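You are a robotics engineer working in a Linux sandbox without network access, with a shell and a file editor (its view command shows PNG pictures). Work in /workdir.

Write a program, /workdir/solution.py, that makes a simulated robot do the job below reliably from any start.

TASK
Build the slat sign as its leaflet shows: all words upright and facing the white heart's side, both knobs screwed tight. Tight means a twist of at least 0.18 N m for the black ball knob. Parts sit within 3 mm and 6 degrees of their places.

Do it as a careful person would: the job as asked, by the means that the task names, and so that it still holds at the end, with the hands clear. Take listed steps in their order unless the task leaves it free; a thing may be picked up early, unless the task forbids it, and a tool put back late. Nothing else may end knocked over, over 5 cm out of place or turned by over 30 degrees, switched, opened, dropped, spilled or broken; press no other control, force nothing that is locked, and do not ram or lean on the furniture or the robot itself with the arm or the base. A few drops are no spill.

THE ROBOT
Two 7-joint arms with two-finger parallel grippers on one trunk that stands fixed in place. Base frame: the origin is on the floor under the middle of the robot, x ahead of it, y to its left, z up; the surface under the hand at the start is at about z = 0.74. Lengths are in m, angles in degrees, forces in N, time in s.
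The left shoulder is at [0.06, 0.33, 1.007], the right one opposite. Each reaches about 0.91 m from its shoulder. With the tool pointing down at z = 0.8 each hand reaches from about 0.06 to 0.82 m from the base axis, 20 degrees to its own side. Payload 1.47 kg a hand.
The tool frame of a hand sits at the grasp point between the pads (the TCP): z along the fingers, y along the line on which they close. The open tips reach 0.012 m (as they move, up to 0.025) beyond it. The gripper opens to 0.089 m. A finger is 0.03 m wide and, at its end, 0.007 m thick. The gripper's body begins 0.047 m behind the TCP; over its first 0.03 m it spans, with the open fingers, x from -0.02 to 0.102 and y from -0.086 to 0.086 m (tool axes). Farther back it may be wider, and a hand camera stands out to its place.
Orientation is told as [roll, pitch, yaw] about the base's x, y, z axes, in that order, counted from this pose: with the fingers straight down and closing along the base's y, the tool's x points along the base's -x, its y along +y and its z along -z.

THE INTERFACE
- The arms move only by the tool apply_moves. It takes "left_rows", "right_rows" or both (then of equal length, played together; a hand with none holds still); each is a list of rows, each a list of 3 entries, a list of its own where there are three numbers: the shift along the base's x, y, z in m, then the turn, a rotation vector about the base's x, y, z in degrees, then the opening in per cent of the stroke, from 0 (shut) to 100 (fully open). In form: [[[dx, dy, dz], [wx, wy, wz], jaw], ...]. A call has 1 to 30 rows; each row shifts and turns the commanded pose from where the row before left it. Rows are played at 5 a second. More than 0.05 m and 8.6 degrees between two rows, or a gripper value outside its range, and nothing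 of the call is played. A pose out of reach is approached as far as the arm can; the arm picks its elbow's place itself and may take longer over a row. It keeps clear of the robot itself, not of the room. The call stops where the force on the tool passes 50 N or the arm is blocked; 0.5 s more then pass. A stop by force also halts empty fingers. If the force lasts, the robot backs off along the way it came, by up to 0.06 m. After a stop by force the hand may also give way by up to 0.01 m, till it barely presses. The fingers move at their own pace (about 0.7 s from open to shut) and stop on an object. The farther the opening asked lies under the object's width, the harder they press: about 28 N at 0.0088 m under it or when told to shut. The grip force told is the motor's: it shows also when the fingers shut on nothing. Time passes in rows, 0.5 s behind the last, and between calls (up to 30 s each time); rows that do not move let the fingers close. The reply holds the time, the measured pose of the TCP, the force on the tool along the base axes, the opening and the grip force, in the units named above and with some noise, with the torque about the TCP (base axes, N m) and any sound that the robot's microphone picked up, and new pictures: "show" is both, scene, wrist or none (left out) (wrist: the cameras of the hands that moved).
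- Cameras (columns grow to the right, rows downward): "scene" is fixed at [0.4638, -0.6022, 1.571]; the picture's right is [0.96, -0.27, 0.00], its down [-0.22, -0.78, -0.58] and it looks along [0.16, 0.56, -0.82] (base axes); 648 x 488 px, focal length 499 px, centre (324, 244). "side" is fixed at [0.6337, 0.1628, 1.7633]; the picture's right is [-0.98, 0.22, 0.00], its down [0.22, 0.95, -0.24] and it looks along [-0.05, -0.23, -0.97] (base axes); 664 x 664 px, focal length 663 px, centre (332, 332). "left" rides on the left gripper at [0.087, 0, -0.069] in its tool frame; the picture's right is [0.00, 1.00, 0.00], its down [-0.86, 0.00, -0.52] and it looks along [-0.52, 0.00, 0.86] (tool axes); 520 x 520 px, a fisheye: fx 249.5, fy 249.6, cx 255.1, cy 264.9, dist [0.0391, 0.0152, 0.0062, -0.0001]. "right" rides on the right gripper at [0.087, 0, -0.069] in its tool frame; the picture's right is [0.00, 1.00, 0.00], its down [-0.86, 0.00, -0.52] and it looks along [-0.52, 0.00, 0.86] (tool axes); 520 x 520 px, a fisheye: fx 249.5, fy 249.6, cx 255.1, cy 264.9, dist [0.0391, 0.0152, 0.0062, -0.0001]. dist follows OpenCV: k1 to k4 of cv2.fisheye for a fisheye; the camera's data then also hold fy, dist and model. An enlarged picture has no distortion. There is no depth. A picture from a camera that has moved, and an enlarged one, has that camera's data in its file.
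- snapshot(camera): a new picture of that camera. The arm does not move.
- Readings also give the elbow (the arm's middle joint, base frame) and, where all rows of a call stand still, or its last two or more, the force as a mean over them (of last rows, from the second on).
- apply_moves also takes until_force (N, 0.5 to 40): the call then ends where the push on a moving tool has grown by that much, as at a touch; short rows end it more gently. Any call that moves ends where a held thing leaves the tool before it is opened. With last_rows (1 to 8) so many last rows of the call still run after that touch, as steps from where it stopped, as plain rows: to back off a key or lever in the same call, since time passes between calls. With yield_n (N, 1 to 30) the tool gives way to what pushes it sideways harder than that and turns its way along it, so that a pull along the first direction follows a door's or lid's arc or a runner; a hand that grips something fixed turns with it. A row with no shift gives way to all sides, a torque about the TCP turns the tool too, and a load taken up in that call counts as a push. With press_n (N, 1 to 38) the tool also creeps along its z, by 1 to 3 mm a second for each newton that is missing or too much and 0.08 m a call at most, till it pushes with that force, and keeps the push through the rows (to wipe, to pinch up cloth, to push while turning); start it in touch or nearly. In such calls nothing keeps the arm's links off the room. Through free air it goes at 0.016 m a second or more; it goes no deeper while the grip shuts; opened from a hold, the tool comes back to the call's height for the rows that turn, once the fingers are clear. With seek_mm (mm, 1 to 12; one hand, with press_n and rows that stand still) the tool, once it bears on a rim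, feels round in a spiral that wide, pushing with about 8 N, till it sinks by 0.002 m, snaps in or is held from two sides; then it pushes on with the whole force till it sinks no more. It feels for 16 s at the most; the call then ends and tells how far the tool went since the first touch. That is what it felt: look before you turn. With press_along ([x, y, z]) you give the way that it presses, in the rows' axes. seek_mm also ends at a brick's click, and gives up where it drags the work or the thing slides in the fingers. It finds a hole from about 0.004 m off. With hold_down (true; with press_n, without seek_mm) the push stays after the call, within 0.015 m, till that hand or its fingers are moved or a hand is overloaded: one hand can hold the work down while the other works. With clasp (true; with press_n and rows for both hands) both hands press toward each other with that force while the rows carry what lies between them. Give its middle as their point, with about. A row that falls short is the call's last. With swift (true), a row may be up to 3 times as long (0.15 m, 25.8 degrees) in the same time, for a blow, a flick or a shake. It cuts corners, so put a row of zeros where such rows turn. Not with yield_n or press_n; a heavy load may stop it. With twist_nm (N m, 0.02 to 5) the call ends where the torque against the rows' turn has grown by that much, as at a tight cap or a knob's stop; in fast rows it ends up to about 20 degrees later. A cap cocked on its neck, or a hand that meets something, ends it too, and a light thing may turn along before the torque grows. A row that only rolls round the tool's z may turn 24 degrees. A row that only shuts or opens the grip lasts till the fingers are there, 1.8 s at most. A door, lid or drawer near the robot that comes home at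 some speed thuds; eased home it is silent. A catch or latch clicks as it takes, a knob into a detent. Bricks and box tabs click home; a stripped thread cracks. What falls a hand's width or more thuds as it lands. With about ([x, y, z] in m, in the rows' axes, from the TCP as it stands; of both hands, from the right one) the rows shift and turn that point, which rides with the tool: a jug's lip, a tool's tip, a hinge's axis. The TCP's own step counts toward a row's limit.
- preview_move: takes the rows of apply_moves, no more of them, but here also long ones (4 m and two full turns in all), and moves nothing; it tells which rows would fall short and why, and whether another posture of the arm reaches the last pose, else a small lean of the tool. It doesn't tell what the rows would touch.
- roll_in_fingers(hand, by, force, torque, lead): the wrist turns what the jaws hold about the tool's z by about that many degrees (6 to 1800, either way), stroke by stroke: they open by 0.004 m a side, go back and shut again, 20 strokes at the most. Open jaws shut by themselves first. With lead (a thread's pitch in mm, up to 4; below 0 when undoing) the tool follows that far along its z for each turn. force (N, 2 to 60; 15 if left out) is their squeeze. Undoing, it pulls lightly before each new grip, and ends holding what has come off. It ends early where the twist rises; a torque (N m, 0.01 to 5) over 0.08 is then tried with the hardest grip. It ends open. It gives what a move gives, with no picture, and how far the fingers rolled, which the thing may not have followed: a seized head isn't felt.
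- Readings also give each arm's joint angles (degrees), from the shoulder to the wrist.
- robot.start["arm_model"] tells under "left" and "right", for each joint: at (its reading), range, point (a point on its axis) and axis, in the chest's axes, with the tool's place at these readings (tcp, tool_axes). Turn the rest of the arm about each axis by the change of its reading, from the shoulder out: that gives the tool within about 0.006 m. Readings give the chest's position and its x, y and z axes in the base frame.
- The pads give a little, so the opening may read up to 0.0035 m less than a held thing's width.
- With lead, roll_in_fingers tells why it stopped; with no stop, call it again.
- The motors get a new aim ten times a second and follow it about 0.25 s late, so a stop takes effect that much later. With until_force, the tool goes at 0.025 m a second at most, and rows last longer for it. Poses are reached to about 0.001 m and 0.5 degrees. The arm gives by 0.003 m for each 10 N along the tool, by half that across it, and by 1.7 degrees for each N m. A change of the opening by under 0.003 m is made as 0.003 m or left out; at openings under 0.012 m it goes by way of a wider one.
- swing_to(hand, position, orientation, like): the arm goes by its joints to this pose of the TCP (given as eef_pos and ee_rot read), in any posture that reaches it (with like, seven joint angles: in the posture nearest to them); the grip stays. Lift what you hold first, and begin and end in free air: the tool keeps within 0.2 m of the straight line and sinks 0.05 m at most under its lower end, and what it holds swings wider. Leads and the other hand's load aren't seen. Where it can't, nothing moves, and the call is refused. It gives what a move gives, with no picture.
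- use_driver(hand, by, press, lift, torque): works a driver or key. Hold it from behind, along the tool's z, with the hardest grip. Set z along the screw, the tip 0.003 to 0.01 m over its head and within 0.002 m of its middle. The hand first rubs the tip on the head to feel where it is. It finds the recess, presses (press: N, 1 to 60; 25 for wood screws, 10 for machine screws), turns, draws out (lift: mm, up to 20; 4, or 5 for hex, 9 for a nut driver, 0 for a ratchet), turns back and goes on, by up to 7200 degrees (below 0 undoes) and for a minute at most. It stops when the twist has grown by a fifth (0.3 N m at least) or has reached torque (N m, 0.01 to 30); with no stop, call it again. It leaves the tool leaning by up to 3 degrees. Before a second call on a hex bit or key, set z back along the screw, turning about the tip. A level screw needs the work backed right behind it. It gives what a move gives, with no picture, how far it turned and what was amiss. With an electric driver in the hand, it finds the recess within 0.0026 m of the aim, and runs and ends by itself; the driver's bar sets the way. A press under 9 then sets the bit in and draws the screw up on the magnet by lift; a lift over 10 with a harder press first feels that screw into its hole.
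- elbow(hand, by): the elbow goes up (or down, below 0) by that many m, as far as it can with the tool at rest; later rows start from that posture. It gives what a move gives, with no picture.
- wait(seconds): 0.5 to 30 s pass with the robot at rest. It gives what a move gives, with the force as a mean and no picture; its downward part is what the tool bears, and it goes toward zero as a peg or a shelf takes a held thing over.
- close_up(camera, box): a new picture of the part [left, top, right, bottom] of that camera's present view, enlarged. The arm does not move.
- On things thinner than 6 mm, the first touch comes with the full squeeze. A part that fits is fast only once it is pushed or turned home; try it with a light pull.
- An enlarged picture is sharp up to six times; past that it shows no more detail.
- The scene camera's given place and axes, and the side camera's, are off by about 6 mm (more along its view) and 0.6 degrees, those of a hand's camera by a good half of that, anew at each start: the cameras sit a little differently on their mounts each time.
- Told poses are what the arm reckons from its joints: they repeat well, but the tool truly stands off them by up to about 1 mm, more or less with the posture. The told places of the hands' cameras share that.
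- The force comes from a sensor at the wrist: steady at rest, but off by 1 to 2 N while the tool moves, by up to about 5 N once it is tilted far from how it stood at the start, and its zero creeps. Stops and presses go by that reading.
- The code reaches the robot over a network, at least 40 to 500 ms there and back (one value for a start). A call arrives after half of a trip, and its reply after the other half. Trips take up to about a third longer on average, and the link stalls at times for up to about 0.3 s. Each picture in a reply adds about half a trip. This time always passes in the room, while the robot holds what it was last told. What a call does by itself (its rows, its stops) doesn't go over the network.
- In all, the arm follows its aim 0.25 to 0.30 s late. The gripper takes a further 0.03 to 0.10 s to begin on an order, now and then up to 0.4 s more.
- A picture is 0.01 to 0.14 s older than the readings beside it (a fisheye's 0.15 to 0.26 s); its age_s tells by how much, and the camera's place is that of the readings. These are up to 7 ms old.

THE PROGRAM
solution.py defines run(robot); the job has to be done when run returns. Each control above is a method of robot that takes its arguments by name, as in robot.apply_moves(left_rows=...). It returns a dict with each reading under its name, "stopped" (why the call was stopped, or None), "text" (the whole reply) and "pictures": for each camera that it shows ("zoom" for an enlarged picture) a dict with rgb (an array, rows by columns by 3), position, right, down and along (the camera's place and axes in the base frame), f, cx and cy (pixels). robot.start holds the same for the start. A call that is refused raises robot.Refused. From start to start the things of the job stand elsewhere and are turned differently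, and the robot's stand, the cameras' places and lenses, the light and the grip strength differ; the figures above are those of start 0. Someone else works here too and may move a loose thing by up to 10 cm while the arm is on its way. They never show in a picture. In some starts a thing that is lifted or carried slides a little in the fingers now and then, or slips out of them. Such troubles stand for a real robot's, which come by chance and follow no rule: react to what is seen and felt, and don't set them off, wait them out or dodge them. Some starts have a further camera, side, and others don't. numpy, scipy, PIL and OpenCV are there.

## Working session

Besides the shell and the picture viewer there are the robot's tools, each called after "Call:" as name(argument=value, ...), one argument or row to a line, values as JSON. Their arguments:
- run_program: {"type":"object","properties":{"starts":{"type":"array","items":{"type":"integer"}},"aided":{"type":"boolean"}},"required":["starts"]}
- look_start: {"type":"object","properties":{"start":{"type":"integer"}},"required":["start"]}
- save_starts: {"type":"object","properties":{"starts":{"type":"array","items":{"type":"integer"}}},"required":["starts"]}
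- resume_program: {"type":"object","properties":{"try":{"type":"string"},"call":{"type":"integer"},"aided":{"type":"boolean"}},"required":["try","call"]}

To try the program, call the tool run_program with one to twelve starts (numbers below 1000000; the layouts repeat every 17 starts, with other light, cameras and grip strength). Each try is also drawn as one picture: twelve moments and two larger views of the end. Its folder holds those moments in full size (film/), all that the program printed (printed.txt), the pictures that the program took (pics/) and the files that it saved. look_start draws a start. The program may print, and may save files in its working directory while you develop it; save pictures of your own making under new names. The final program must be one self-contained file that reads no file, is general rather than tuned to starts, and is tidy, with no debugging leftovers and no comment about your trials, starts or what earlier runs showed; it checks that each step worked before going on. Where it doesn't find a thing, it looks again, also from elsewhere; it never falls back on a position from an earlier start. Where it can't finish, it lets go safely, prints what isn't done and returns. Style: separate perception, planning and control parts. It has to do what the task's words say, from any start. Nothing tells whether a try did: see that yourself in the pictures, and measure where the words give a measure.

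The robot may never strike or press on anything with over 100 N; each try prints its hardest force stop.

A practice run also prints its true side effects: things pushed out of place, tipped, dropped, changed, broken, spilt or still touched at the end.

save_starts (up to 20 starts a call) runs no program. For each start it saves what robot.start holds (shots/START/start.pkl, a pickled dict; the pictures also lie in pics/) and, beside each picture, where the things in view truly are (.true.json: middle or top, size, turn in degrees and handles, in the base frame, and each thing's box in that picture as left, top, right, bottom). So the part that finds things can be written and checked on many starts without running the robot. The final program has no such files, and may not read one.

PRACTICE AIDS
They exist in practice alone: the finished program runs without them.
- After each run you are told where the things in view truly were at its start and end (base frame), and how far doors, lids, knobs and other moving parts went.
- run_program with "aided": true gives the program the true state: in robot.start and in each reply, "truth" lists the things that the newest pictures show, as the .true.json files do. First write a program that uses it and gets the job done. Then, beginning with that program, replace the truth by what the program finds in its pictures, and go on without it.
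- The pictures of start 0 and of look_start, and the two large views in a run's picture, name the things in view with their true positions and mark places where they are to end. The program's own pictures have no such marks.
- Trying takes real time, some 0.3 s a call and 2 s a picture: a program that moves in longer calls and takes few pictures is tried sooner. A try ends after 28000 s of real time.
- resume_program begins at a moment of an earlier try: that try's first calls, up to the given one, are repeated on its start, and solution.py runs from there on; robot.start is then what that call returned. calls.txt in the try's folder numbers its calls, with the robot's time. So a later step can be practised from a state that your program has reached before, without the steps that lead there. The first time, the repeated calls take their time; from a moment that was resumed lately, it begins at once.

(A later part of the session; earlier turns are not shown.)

View /workdir/v/a.png

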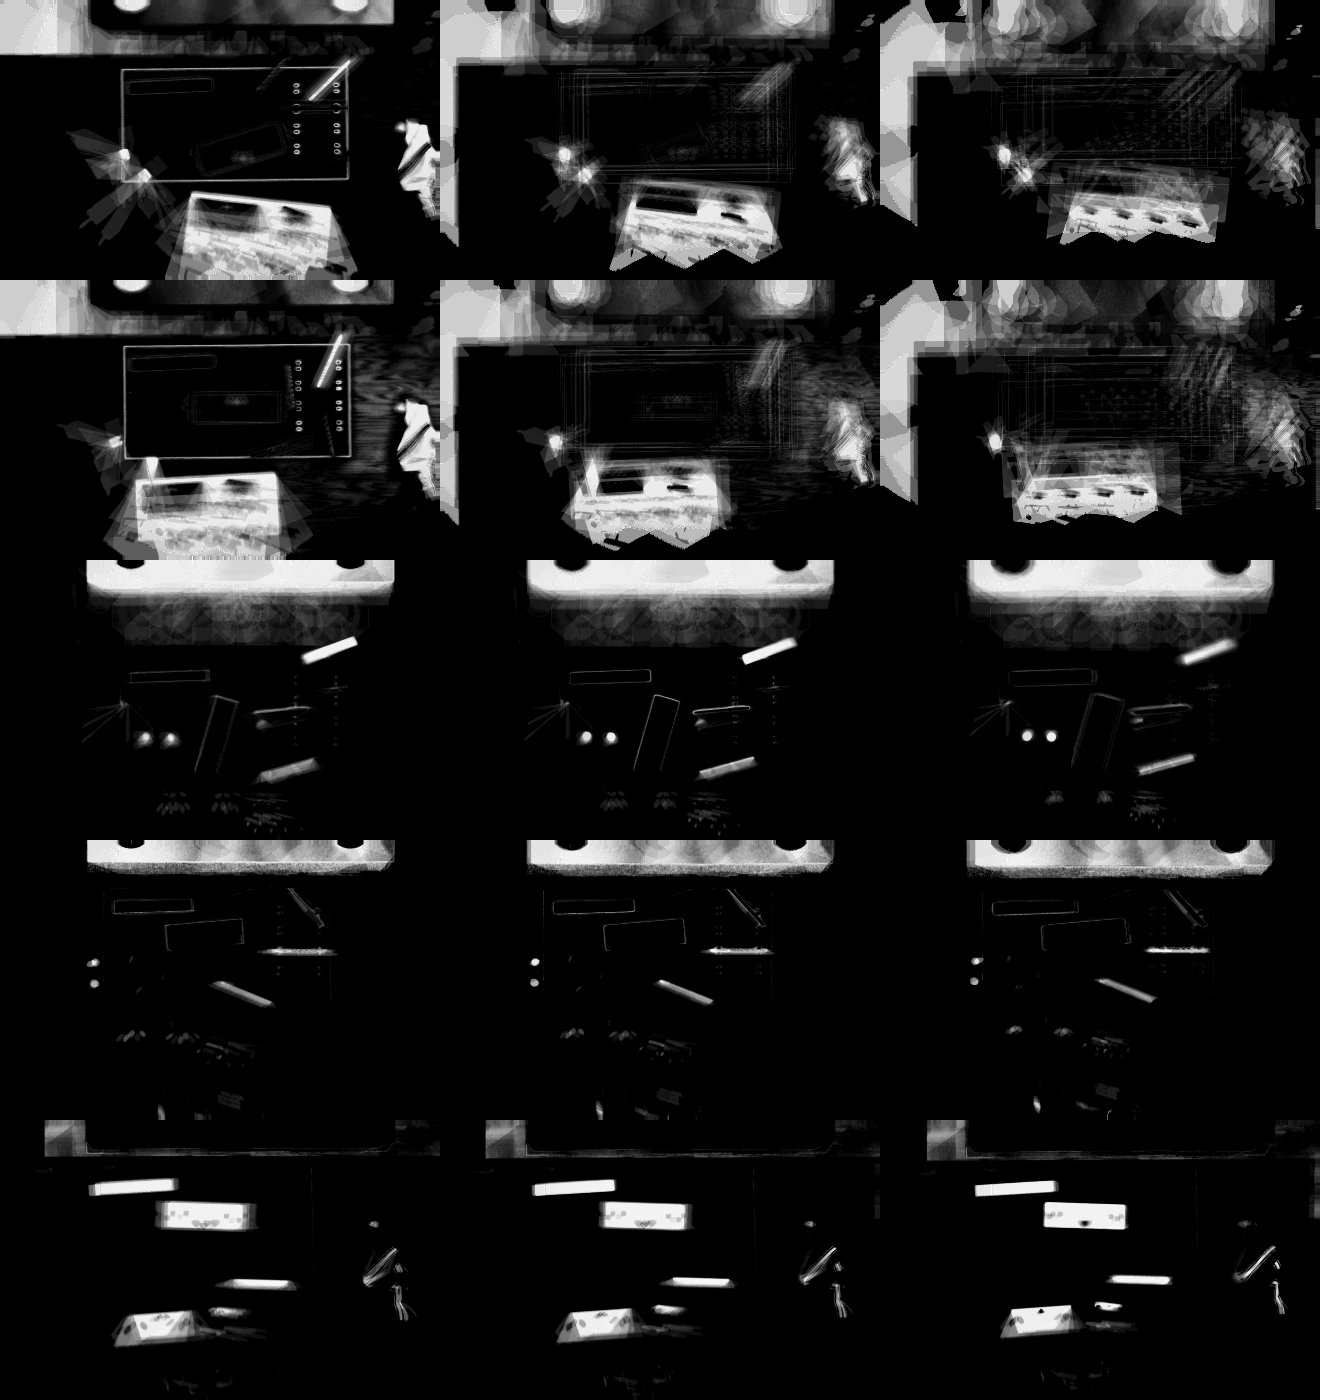

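```bash
cd /workdir && ls && wc -l src/*.py && cat src/a_geometry.py src/b_shapes.py
```

```text
__pycache__
cal.pkl
cal1.py
dev.py
f.sh
g.py
match.pkl
mk.sh
mont.py
o0.txt
o1.txt
pics
runs
shots
solution.py
src
start0
t1.py
t10.py
t11.py
t12.py
t13.py
t14.py
t15.py
t2.py
t3.py
t4.py
t5.py
t6.py
t7.py
t8.py
t9.py
trace.py
v
x1.py
x2.py
x3.py
x4.py
x5.py
x6.py
xlib.py
   99 src/a_geometry.py
  188 src/b_shapes.py
  201 src/c_camera.py
  106 src/d_fit.py
  141 src/e_find.py
   52 src/g_arm.py
  113 src/j_rig.py
  900 total
"""Builds the slat sign: two posts on the foot, four slats, the top rail, two knobs.

The file has five parts: geometry, the parts' shapes, perception, planning and control.
Lengths are in m and angles in degrees; a pose is a 4 x 4 matrix in the base frame.
"""
import itertools
from dataclasses import dataclass, field

import cv2
import numpy as np
from scipy import ndimage
from scipy.optimize import least_squares
from scipy.spatial.transform import Rotation


class Setback(Exception):
    """A step didn't work out; the text says what is amiss."""


# ======================================================================================
# Geometry
# ======================================================================================

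EX, EY, EZ = np.eye(3)
TOOL_DOWN = np.diag([-1.0, 1.0, -1.0])
HANDS = ("left", "right")
SIDE = {"left": 1.0, "right": -1.0}
OTHER = {"left": "right", "right": "left"}


def unit(v):
    v = np.asarray(v, float)
    return v / (np.linalg.norm(v, axis=-1, keepdims=True) + 1e-12)


def rot(vector):
    """Rotation matrix of a rotation vector."""
    return cv2.Rodrigues(np.radians(np.asarray(vector, float)))[0]


def rotvec(matrix):
    return Rotation.from_matrix(matrix[:3, :3]).as_rotvec(degrees=True)


def pose(position=(0, 0, 0), rotation=None):
    result = np.eye(4)
    result[:3, 3] = position
    if rotation is not None:
        result[:3, :3] = rotation
    return result


HALF_TURN = pose(rotation=np.diag([-1.0, -1.0, 1.0]))


def inverse(p):
    return pose(-p[:3, :3].T @ p[:3, 3], p[:3, :3].T)


def apply(p, points):
    return np.asarray(points, float) @ p[:3, :3].T + p[:3, 3]


def shifted(p, shift):
    return pose(p[:3, 3] + shift, p[:3, :3])


def turned(p, vector, about):
    """The pose p, turned by a rotation vector about a point."""
    r = rot(vector)
    return pose(about + r @ (p[:3, 3] - about), r @ p[:3, :3])


def axes_zx(z, x):
    """Axes with this z and an x as near to the given one as can be."""
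    z = unit(z)
    x = unit(x - z * (z @ x))
    return np.stack([x, np.cross(z, x), z], axis=1)


def angle_between(a, b):
    return float(np.degrees(np.arccos(np.clip(unit(a) @ unit(b), -1, 1))))


def heading(v):
    return float(np.degrees(np.arctan2(v[1], v[0])))


def pose_gap(a, b):
    """Distance and angle between two poses."""
    cosine = (np.trace(a[:3, :3].T @ b[:3, :3]) - 1) / 2
    return np.linalg.norm(a[:3, 3] - b[:3, 3]), np.degrees(np.arccos(np.clip(cosine, -1, 1)))


def pointing_down(yaw, lean=0.0):
    """Tool axes with the fingers down; a lean above 0 raises the camera's side."""
    return rot(EZ * yaw) @ TOOL_DOWN @ rot(EY * lean)


# ======================================================================================
# Shapes of the parts and of the hand
# ======================================================================================

BOARD_THICKNESS = 0.009
TENON_X = 0.095  # from the foot's middle; the studs and the rail's holes are as far apart
FOOT_HEIGHT = 0.022
TENON_HEIGHT = 0.022
POST_HEIGHT = 0.13
STUD_HEIGHT = 0.024
SLAT_HEIGHT = 0.032
RAIL_HEIGHT = 0.014
KNOB_WAIST = 0.0146  # the height of a knob's middle over its base
KNOB_HEIGHTS = (-0.0128, -0.0053, 0.0062, KNOB_WAIST)
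KNOB_RADII = (0.00995, 0.0138, 0.0137, 0.0062)


@dataclass(eq=False)
class Shape:
    """A part in its own frame.

    Each row of edges is a spot on an edge: its place, the normals of the two faces that
    meet there, the radius by which it is rounded, whether it shows as a crease when both
    faces are seen, and whether it is on the part's outside.
    """
    kind: str
    boxes: list
    edges: np.ndarray

    @property
    def middle(self):
        return np.mean(self.boxes[0], axis=0)

    @property
    def size(self):
        return np.ptp(self.boxes[0], axis=0)

    @property
    def corners(self):
        return np.array([c for box in self.boxes for c in itertools.product(*np.transpose(box))])


@dataclass(eq=False)
class Part:
    name: str
    shape: Shape
    colour: str
    pose: np.ndarray = None  # None while it isn't known
    seat: np.ndarray = None  # its place in the foot's frame, once it is built in

    @property
    def middle(self):
        return apply(self.pose, self.shape.middle)

    @property
    def solids(self):
        return [(self.pose, box) for box in self.shape.boxes]


def edge_spots(start, end, normal_a, normal_b, radius=0.0, crease=True, outer=True):
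    count = int(np.clip(np.linalg.norm(np.subtract(end, start)) / 0.00237, 3, 24))
    share = 0.06 + 0.88 * (np.arange(count)[:, None] + 0.5) / count
    rest = np.r_[unit(normal_a), unit(normal_b), radius, crease, outer]
    return np.c_[(1 - share) * start + share * end, np.tile(rest, (count, 1))]


def prism_edges(outline, bottom, top, radius=0.0, outer=True):
    """Edges of an upright prism with a counter-clockwise outline."""
    points = np.c_[outline, np.zeros(len(outline))]
    normals = unit(np.cross(np.roll(points, -1, axis=0) - points, EZ))
    rows = []
    for k, (a, b) in enumerate(zip(points, np.roll(points, -1, axis=0))):
        rows.append(edge_spots(a + EZ * top, b + EZ * top, normals[k], EZ, radius, outer=outer))
        rows.append(edge_spots(a + EZ * bottom, b + EZ * bottom, normals[k], -EZ, radius, outer=outer))
        if np.cross(normals[k - 1], normals[k])[2] > 0:
            rows.append(edge_spots(a + EZ * bottom, a + EZ * top, normals[k - 1], normals[k], radius, outer=outer))
    return np.concatenate(rows)


def box_edges(box, radius=0.0, outer=True):
    (x0, y0, z0), (x1, y1, z1) = np.add(box, [[radius], [-radius]])
    return prism_edges([(x0, y0), (x1, y0), (x1, y1), (x0, y1)], z0, z1, radius, outer)


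def hole_edges(middle, radius, facing):
    spokes = [rot(EZ * angle) @ EX for angle in range(0, 360, 15)]
    return np.array([np.r_[middle + spoke * radius, facing, -spoke, 0, True, False] for spoke in spokes])


def lathe_edges(profile, outer=True):
    """Edges of a convex turned body with a flat base; they show only as its outline."""
    points = np.array([(r, 0, z) for r, z in profile])
    normals = [-EZ] + [unit(np.cross(EY, b - a)) for a, b in zip(points, points[1:])] + [EZ]
    rims = np.array([np.r_[p, a, b, 0, False, outer] for p, a, b in zip(points, normals, normals[1:]) if p[0] > 0.001])
    flanks = np.concatenate([edge_spots(a, b, rot(EZ * -5) @ n, rot(EZ * 5) @ n, 0, False, outer)
                             for a, b, n in zip(points, points[1:], normals[1:])])
    rows = np.r_[rims, flanks]
    return np.concatenate([np.c_[(rows[:, :9].reshape(-1, 3) @ rot(EZ * angle).T).reshape(-1, 9), rows[:, 9:]]
                           for angle in range(0, 360, 10)])


def centred_box(size, middle=(0, 0, 0)):
    return np.array([np.subtract(middle, np.divide(size, 2)), np.add(middle, np.divide(size, 2))])


def box_surface(low, high, step):
    """Points that cover the faces of a box."""
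    ticks = [np.linspace(a, b, int(np.ceil((b - a) / step)) + 1) for a, b in zip(low, high)]
    points = np.stack(np.meshgrid(*ticks, indexing="ij"), axis=-1).reshape(-1, 3)
    return points[np.any(np.isclose(points, low) | np.isclose(points, high), axis=1)]


def box_distance(points, place, box):
    """How far the points are outside a placed box; below 0 inside it."""
    excess = np.abs((points - apply(place, np.mean(box, axis=0))) @ place[:3, :3]) - np.ptp(box, axis=0) / 2
    return np.linalg.norm(np.maximum(excess, 0), axis=-1) + np.minimum(excess.max(axis=-1), 0)


def foot_shape():
    """The origin is under the middle; the heart is on the side of -y."""
    body = centred_box((0.24, 0.076, FOOT_HEIGHT), EZ * FOOT_HEIGHT / 2)
    tenons = [centred_box((0.012, 0.012, 0.02), (s * TENON_X, 0, FOOT_HEIGHT + 0.01)) for s in (-1, 1)]
    edges = [box_edges(body, 0.0017)] + [box_edges(tenon, outer=False) for tenon in tenons]
    return Shape("foot", [body] + tenons, np.concatenate(edges))


def post_shape():
    """The origin is under the middle; the groove faces +x."""
    half = [(0.009, 0.005), (0.016, 0.005), (0.016, 0.013), (-0.016, 0.013)]
    outline = [(x, -y) for x, y in half[::-1]] + half
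    top = POST_HEIGHT + STUD_HEIGHT
    stud = lathe_edges(((0.003, POST_HEIGHT), (0.003, top - 0.001), (0.0022, top)), outer=False)
    boxes = [centred_box((0.032, 0.026, POST_HEIGHT), EZ * POST_HEIGHT / 2),
             centred_box((0.0042, 0.0042, STUD_HEIGHT), EZ * (top - STUD_HEIGHT / 2))]
    return Shape("post", boxes, np.r_[prism_edges(outline, 0, POST_HEIGHT), stud])


def slat_shape():
    """The word is on the side of -y and upright when z is up."""
    body = centred_box((0.171, 0.009, SLAT_HEIGHT))
    return Shape("slat", [body], box_edges(body, 0.0008))


def rail_shape():
    body = centred_box((0.24, 0.034, RAIL_HEIGHT))
    holes = [hole_edges(EX * s * TENON_X + up * RAIL_HEIGHT / 2, 0.0035, up) for s in (-1, 1) for up in (EZ, -EZ)]
    return Shape("rail", [body], np.concatenate([box_edges(body)] + holes))


def board_shape():
    """The origin is in the middle of the top; the pegs of the slat rack are on the side of +y."""
    body = centred_box((0.34, 0.68, BOARD_THICKNESS), -EZ * BOARD_THICKNESS / 2)
    pegs = [centred_box((0.008, 0.012, 0.012), (-0.105 + 0.06 * slot + aside, y, 0.006))
            for slot in range(4) for aside in (-0.0095, 0.0095) for y in (0.185, 0.305)]
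    return Shape("board", [body] + pegs, box_edges(body))


def leaflet_shape():
    """The origin is in the middle of the lower edge; the print faces -x."""
    sheet = centred_box((0.002, 0.42, 0.3), (0.001, 0, 0.151))
    return Shape("leaflet", [sheet], box_edges(sheet))


FOOT, POST, SLAT, RAIL = foot_shape(), post_shape(), slat_shape(), rail_shape()
BOARD, LEAFLET = board_shape(), leaflet_shape()
KNOB = Shape("knob", [centred_box((0.027, 0.027, 2 * KNOB_WAIST))], np.zeros((0, 12)))  # its hole faces -z
LEAFLET_LEAN = 30.0
EASEL = np.array([(0, -0.21, -0.1), (0.15, 0.21, 0.305)])  # the leaflet with the space behind it


def tip_reach(opening):
    """How far the fingertips reach beyond the TCP at an opening."""
    return float(np.interp(opening, [0.0, 0.028, 0.053, 0.07, 0.089], [0.0248, 0.0238, 0.0207, 0.0173, 0.012]))


def finger_boxes(opening):
    half, tip = opening / 2, tip_reach(opening)
    knuckle = np.interp(opening, [0.0, 0.028, 0.089], [0.055, 0.068, 0.087])
    boxes = [((-0.015, half, tip - 0.015), (0.015, half + 0.009, tip)),
             ((-0.015, half, tip - 0.04), (0.015, half + 0.013, tip - 0.015)),
             ((-0.015, half, tip - 0.06), (0.015, half + 0.028, tip - 0.036)),
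             ((-0.013, 0.012, -0.09), (0.013, knuckle, tip - 0.05))]
    return [np.sort(np.multiply(box, (1, side, 1)), axis=0) for box in boxes for side in (-1, 1)]


PALM = np.array([(-0.028, -0.054, -0.12), (0.028, 0.054, -0.047)])
```

```bash
cd /workdir && cat src/c_camera.py src/d_fit.py
```

```text
# ======================================================================================
# Perception: cameras and their calibration
# ======================================================================================

NOMINAL_TABLE_Z = 0.74
AREA = np.array([[0.1, -0.72], [0.95, 0.6]])  # the patch of the table that is searched
CAMERA_MOUNT = pose((0.0868, 0, -0.0692), [[0, -0.85583, -0.51726], [1, 0, 0], [0, -0.51726, 0.85583]])
BOARD_RGB = np.array([108.0, 126.0, 155.0])  # pictures are balanced so that the board has this colour


@dataclass
class Calibration:
    mount: np.ndarray = field(default_factory=CAMERA_MOUNT.copy)  # the camera's told pose on the tool
    shift: np.ndarray = field(default_factory=lambda: np.zeros(3))  # of its told places from the tool's
    offset: np.ndarray = field(default_factory=pose)  # of its true pose from the told one
    gains: np.ndarray = field(default_factory=lambda: np.ones(3))  # that balance its colours


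def ramp(x, zero, one):
    return np.clip((x - zero) / (one - zero), 0, 1)


class View:
    """A picture from a hand's camera, with that camera's pose and lens."""

    def __init__(self, picture, opening, calibration):
        self.rgb = np.ascontiguousarray(picture["rgb"], dtype=np.uint8)
        axes = np.stack([picture["right"], picture["down"], picture["along"]], axis=1)
        self.told = pose(picture["position"], Rotation.from_matrix(axes).as_matrix())
        self.opening = opening
        self.focal = np.array([picture["f"], picture.get("fy", picture["f"])], float)
        self.centre = np.array([picture["cx"], picture["cy"]], float) - 0.5
        self.bend = np.array(picture["dist"], float) if picture.get("model") == "fisheye" else None
        self.calibrate(calibration)

    def calibrate(self, calibration):
        told = shifted(self.told, -calibration.shift)
        self.pose, self.tool = told @ calibration.offset, told @ inverse(calibration.mount)
        self.gains = calibration.gains
        self._colours = None
        self.clear = np.ones(self.rgb.shape[:2], np.uint8)  # 0 where the scene doesn't show
        if self.bend is not None:
            rows, columns = np.indices(self.clear.shape)
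            self.clear[np.hypot(columns - self.centre[0], rows - self.centre[1]) > 1.14 * self.focal[0]] = 0
        for low, high in finger_boxes(self.opening) + [PALM]:
            local = apply(inverse(self.pose) @ self.tool, box_surface(low - 0.0005, high + 0.0005, 0.01))
            pixels = np.clip(self.pixels_of(local[local[:, 2] > 0.01]), -30000, 30000)
            cv2.fillConvexPoly(self.clear, cv2.convexHull(pixels.astype(np.int32)), 0)

    def colour(self, name):
        """A map, 0 to 255, of how well each pixel fits a colour."""
        if self._colours is None:
            smooth = cv2.GaussianBlur(self.rgb.astype(np.float32), (0, 0), 1.0 if self.bend is None else 0.5)
            red, green, blue = cv2.split(smooth * self.gains.astype(np.float32) + 4)
            u, v = np.log(red / green), np.log(blue / green)
            glare = ramp(smooth.min(axis=2), 240, 250)
            maps = {"brown": ramp(u, 0.15, 0.23) * ramp(v, 0.05, -0.05) * ramp(green, 165, 140),
                    "green": ramp(u, -0.01, -0.07) * ramp(v, -0.02, -0.09) * (1 - glare),
                    "white": np.maximum(glare, ramp(np.hypot(u - 0.01, v), 0.13, 0.07) * ramp(green, 60, 85)),
                    "black": ramp(blue, 85, 68) * ramp(u - v, 0.22, 0.08),
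                    "blue": ramp(v - u, 0.16, 0.26) * ramp(blue, 60, 85)}
            self._colours = {key: (share * 255).astype(np.uint8) for key, share in maps.items()}
        return self._colours[name]

    @property
    def position(self):
        return self.pose[:3, 3]

    def _bent(self, angle):
        return angle * np.polyval(np.r_[self.bend[::-1], 1.0], angle ** 2)

    def pixels_of(self, local):
        """Pixels of points that are given in the camera's own axes."""
        if self.bend is None:
            return local[..., :2] / np.maximum(local[..., 2:], 1e-4) * self.focal + self.centre
        radius = np.linalg.norm(local[..., :2], axis=-1, keepdims=True) + 1e-9
        return local[..., :2] / radius * self._bent(np.arctan2(radius, local[..., 2:])) * self.focal + self.centre

    def project(self, points):
        return self.pixels_of((points - self.position) @ self.pose[:3, :3])

    def rays(self, pixels):
        """Unit directions of pixels, in the camera's own axes."""
        flat = (pixels - self.centre) / self.focal
        if self.bend is None:
            return unit(np.concatenate([flat, np.ones_like(flat[..., :1])], axis=-1))
        radius = np.linalg.norm(flat, axis=-1, keepdims=True) + 1e-9
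        table = np.linspace(0, 1.5, 1500)
        angle = np.interp(radius, self._bent(table), table)
        return np.concatenate([flat / radius * np.sin(angle), np.cos(angle)], axis=-1)

    def sample(self, image, points):
        """Values of an image of this view's size where the points show."""
        return read_pixels(image, self.project(points))

    def sees(self, points):
        return self.sample(self.clear, points) > 0


def read_pixels(image, pixels):
    """Bilinear values at an array of pixels; 0 outside the image."""
    flat = np.clip(pixels.reshape(-1, 2), -9, 9999).astype(np.float32)
    count = len(flat)
    flat = np.concatenate([flat, np.zeros((512 - count % 512, 2), np.float32)]).reshape(-1, 512, 2)
    values = cv2.remap(image, flat, None, cv2.INTER_LINEAR)
    return values.reshape((-1,) + image.shape[2:])[:count].reshape(pixels.shape[:-1] + image.shape[2:])


def level_grid(z, step):
    """Points of a level plane; the first index runs along x, the second along y."""
    x, y = np.meshgrid(*(np.arange(low, high, step) for low, high in AREA.T), indexing="ij")
    return np.stack([x, y, np.full_like(x, z)], axis=-1)


def matched_rays(views, board_z):
    """Follows spots on the board from view to view. Gives view numbers (n, 2) and rays (n, 2, 3)."""
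    step = 0.0012
    grid = level_grid(board_z, step)
    prints, masks = [], []
    for view in views:
        pixels = view.project(grid)
        steep = np.linalg.norm((grid - view.position)[..., :2], axis=-1) < 1.3 * (view.position[2] - board_z)
        blue = (read_pixels(view.colour("blue") * view.clear, pixels) > 100) & steep
        mask = ndimage.binary_erosion(ndimage.binary_closing(blue, iterations=2), iterations=3).astype(np.float32)
        grey = np.log(read_pixels(view.rgb.astype(np.float32).mean(axis=2), pixels) + 4) * mask
        fine, coarse = (cv2.GaussianBlur(grey, (0, 0), s) / (cv2.GaussianBlur(mask, (0, 0), s) + 1e-6) for s in (1, 4))
        prints.append((128 + 127 * np.tanh(20 * (fine - coarse)) * mask).astype(np.uint8))
        masks.append((cv2.blur(mask, (21, 21)) > 0.9).astype(np.uint8))
    numbers, rays = [], []
    for i, j in itertools.combinations(range(len(views)), 2):
        spots = cv2.goodFeaturesToTrack(prints[i], 80, 0.01, 12, mask=masks[i] & masks[j], blockSize=9)
        if spots is None:
            continue
        found, good, _ = cv2.calcOpticalFlowPyrLK(prints[i], prints[j], spots, None, winSize=(25, 25), maxLevel=2)
        cells = np.concatenate([spots, found], axis=1)[good[:, 0] > 0]
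        places = grid[0, 0] + step * (cells[..., 1:] * EX + cells[..., :1] * EY)
        numbers += [(i, j)] * len(places)
        rays.append(np.stack([apply(inverse(views[k].pose), places[:, n]) for n, k in enumerate((i, j))], axis=1))
    if len(numbers) < 50:
        raise Setback("the project board isn't in sight")
    return np.array(numbers), np.concatenate(rays)


def find_fingers(views):
    """Where the point between the open fingers is in the camera's axes, from close-ups of them."""
    rows = []
    for side in (-1, 1):
        inner, outer = (side * (views[0].opening / 2 + depth) for depth in (0.0003, 0.0073))
        rows += [edge_spots([-0.0145, inner, -0.022], [-0.0145, inner, 0.008], -EX, -side * EY),
                 edge_spots([-0.011, inner, 0.0115], [0.011, inner, 0.0115], EZ, -side * EY),
                 edge_spots([0.015, outer, -0.006], [0.015, outer, 0.009], EX, side * EY)]
    fingers = Shape("fingers", [centred_box((0, views[0].opening, 0))], np.concatenate(rows))
    for view in views:
        view.clear[:] = 1
    found, _ = fit_edges(fingers, "black", views[0].tool, views, SHIFT, reach=0.008)
    return apply(inverse(views[0].pose), found[:3, 3])


def told_mount(views, tools):
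    """The camera's told pose on the tool, and by how much its told places stand off the tool's."""
    slopes = np.concatenate([np.c_[tool[:3, :3], EX, EY] for tool in tools])
    gaps = np.concatenate([view.told[:3, 3] - tool[:3, 3] for view, tool in zip(views, tools)])
    answer = np.linalg.lstsq(slopes, gaps, rcond=None)[0]
    turn = Rotation.from_matrix([tool[:3, :3].T @ view.told[:3, :3] for view, tool in zip(views, tools)]).mean()
    return pose(answer[:3], turn.as_matrix()), np.r_[answer[3:], 0]


def calibrate(views, tools, finger_views):
    """Calibrates a hand's camera from its views of the board and of its own fingers.

    Gives the calibration and the board's height.
    """
    pixels = np.concatenate([view.rgb[view.clear > 0][::7] for view in views]).astype(float)
    gains = BOARD_RGB / np.median(pixels[(pixels[:, 2] > 1.18 * pixels[:, 0]) & (pixels[:, 2] > 100)], axis=0)
    mount, shift = told_mount(views, tools)
    fingers = find_fingers(finger_views)

    def offset(p):
        """The unknowns: three turns in 0.1 degrees, then two shifts of the fingers and the board's height in mm."""
        turn = rot(p[:3] / 10)
        return pose(apply(inverse(mount), (p[3] / 1000, p[4] / 1000, 0)) - turn @ fingers, turn)

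    def gaps_on_board(p, numbers, rays):
        poses = (np.array([view.told for view in views]) @ offset(p))[numbers]
        origins, lines = poses[..., :3, 3], np.einsum("nkij,nkj->nki", poses[..., :3, :3], rays)
        hits = origins + lines * ((p[5] / 1000 - origins[..., 2]) / lines[..., 2])[..., None]
        return np.r_[(hits[:, 0, :2] - hits[:, 1, :2]).ravel() * 1000, p[:5] * 0.2]

    unknowns = np.r_[np.zeros(5), 1000 * (NOMINAL_TABLE_Z + BOARD_THICKNESS)]
    for view in views:
        view.calibrate(Calibration(mount, shift, offset(unknowns), gains))
    matches = matched_rays(views, unknowns[5] / 1000)
    for spread in (2.0, 0.4):
        unknowns = least_squares(gaps_on_board, unknowns, args=matches, loss="cauchy", f_scale=spread).x
    print("calibration", np.round(unknowns, 1), len(matches[0]), np.median(np.abs(gaps_on_board(unknowns, *matches))).round(2))  #DEV
    calibration = Calibration(mount, shift, offset(unknowns), gains)
    for view in views:
        view.calibrate(calibration)
    return calibration, unknowns[5] / 1000


# ======================================================================================
# Perception: fitting a shape's edges to pictures
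# ======================================================================================

ANY_MOVE = (0, 1, 2, 3, 4, 5)  # shifts along x, y, z, then turns about them
LEVEL_MOVE = (0, 1, 2, 5)
SLIDE = (0, 1, 5)
SHIFT = (0, 1, 2)


def hidden(points, eye, solids):
    """Whether one of the solids, each a pose and a box, lies between the points and the eye."""
    result = np.zeros(len(points), bool)
    for place, (low, high) in solids:
        back = inverse(place)
        start = apply(back, points)
        way = apply(back, eye) - start + 1e-12
        a, b = (low - start) / way, (high - start) / way
        enter, leave = np.minimum(a, b).max(axis=1), np.maximum(a, b).min(axis=1)
        result |= (enter < leave) & (leave > 0) & (enter < 1)
    return result


def visible_edges(shape, place, view, solids):
    """Edge spots that a view shows: places, directions along and across, and which are outline."""
    edges, r = shape.edges, place[:3, :3]
    points, a, b = apply(place, edges[:, :3]), edges[:, 3:6] @ r.T, edges[:, 6:9] @ r.T
    sight = unit(view.position - points)
    facing_a, facing_b = np.sum(a * sight, axis=1), np.sum(b * sight, axis=1)
    outline = facing_a * facing_b < 0
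    keep = outline | ((np.minimum(facing_a, facing_b) > 0.08) & (edges[:, 10] > 0))
    edges, points, a, b, sight, outline = (x[keep] for x in (edges, points, a, b, sight, outline))
    along, out = unit(np.cross(a, b)), unit(a + b)
    across = unit(np.cross(along, sight))
    across *= np.where(np.sum(across * out, axis=1) < 0, -1, 1)[:, None]
    points = points + edges[:, 9:10] * np.where(outline[:, None], across, out)
    own = [(place, box) for box in shape.boxes]
    keep = view.sees(points) & ~hidden(points + out * (0.0004 + 0.5 * edges[:, 9:10]), view.position, own + list(solids))
    soft = (edges[:, 9] > 0) & ~outline
    return points[keep], along[keep], across[keep], (outline & (edges[:, 11] > 0))[keep], soft[keep]


def edge_offsets(view, colour, spots, reach):
    """Looks across each edge spot for the picture's edge. Gives its offset and its strength."""
    points, along, across, outline, _ = spots
    pixel = np.linalg.norm(points - view.position, axis=1).mean() / view.focal[0]
    reach = max(reach, 2 * pixel)
    step = max(reach / 14, 0.6 * pixel)
    ticks = np.arange(-int(reach / step) - 4, int(reach / step) + 5) * step
    probes = (points[:, None, None] + across[:, None, None] * ticks[:, None, None]
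              + along[:, None, None] * np.arange(-2, 3)[:, None] * max(pixel, 0.0003))
    pixels = view.project(probes)
    profile = np.sqrt(read_pixels(view.rgb, pixels).mean(axis=2) + 8) * 20
    strength = np.linalg.norm(ndimage.gaussian_filter1d(profile, 1.2, axis=1, order=1, mode="nearest"), axis=2)
    appeal = np.minimum(strength, 12 + 0.2 * strength) * np.exp(-0.7 * (ticks / reach) ** 2)
    if colour:
        inside = read_pixels(view.colour(colour), pixels).mean(axis=2) / 255
        fall = -ndimage.gaussian_filter1d(inside, 2.0, axis=1, order=1, mode="nearest") * 5
        appeal[outline] *= np.clip(fall[outline] + 0.25, 0.03, 1)
    appeal[:, 1:-1] *= (strength[:, 1:-1] >= strength[:, :-2]) & (strength[:, 1:-1] >= strength[:, 2:])
    appeal *= ndimage.minimum_filter1d(read_pixels(view.clear, pixels).min(axis=2), 7, axis=1)
    best = appeal[:, 3:-3].argmax(axis=1) + 3
    rows = np.arange(len(points))
    before, peak, after = (strength[rows, best + k] for k in (-1, 0, 1))
    offset = ticks[best] + step * np.clip(0.5 * (after - before) / (2 * peak - before - after + 1e-6), -0.5, 0.5)
    return offset, peak * (appeal[rows, best] > 0), pixel


def fit_edges(shape, colour, place, views, moves=ANY_MOVE, reach=0.006, solids=(), axes=np.eye(3), finest=0.0008):
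    """Moves a shape until its edges lie on those in the views.

    The allowed moves are told in the given axes. Gives the pose and the share of the shape's
    outline that the pictures bear out.
    """
    support = 0.0
    reaches = [reach] + list(np.geomspace(reach, finest, 2 + int(2 * np.log2(reach / finest)))) + [finest]
    for reach in reaches:
        middle = apply(place, shape.middle)
        slopes, offsets, trust, scales, outlines = [], [], [], [], []
        for view in views:
            spots = visible_edges(shape, place, view, solids)
            points, _, across, outline, soft = spots
            if len(points) < 5:
                continue
            offset, strength, pixel = edge_offsets(view, colour, spots, reach)
            slopes.append(np.c_[across @ axes, np.cross(points - middle, across) @ axes][:, moves])
            offsets.append(offset)
            trust.append(np.clip((strength - 1.2) / 4, 0, 1) * np.where(soft, 0.2, 1))
            scales.append(np.full(len(points), max(reach / 3, 0.6 * pixel)))
            outlines.append(outline)
        if not slopes:
            return place, 0.0
        slopes, offsets, trust, scales, outlines = map(np.concatenate, (slopes, offsets, trust, scales, outlines))
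        stiffness = np.diag(np.r_[[1.0] * 3, [shape.size.max() ** 2 / 16] * 3][list(moves)]) / reach ** 2
        change = np.zeros(len(moves))
        for widen in (3, 2, 1, 1, 1):
            weights = trust / (scales ** 2 + (offsets - slopes @ change) ** 2 / widen ** 2)
            change = np.linalg.solve((slopes.T * weights) @ slopes + stiffness, (slopes.T * weights) @ offsets)
        full = np.zeros(6)
        full[list(moves)] = change
        place = shifted(turned(place, axes @ np.degrees(full[3:]), middle), axes @ full[:3])
        borne_out = (np.abs(offsets - slopes @ change) < 2 * scales) & (trust > 0.15)
        support = borne_out[outlines].sum() / (outlines.sum() + 3)
    return place, support
```

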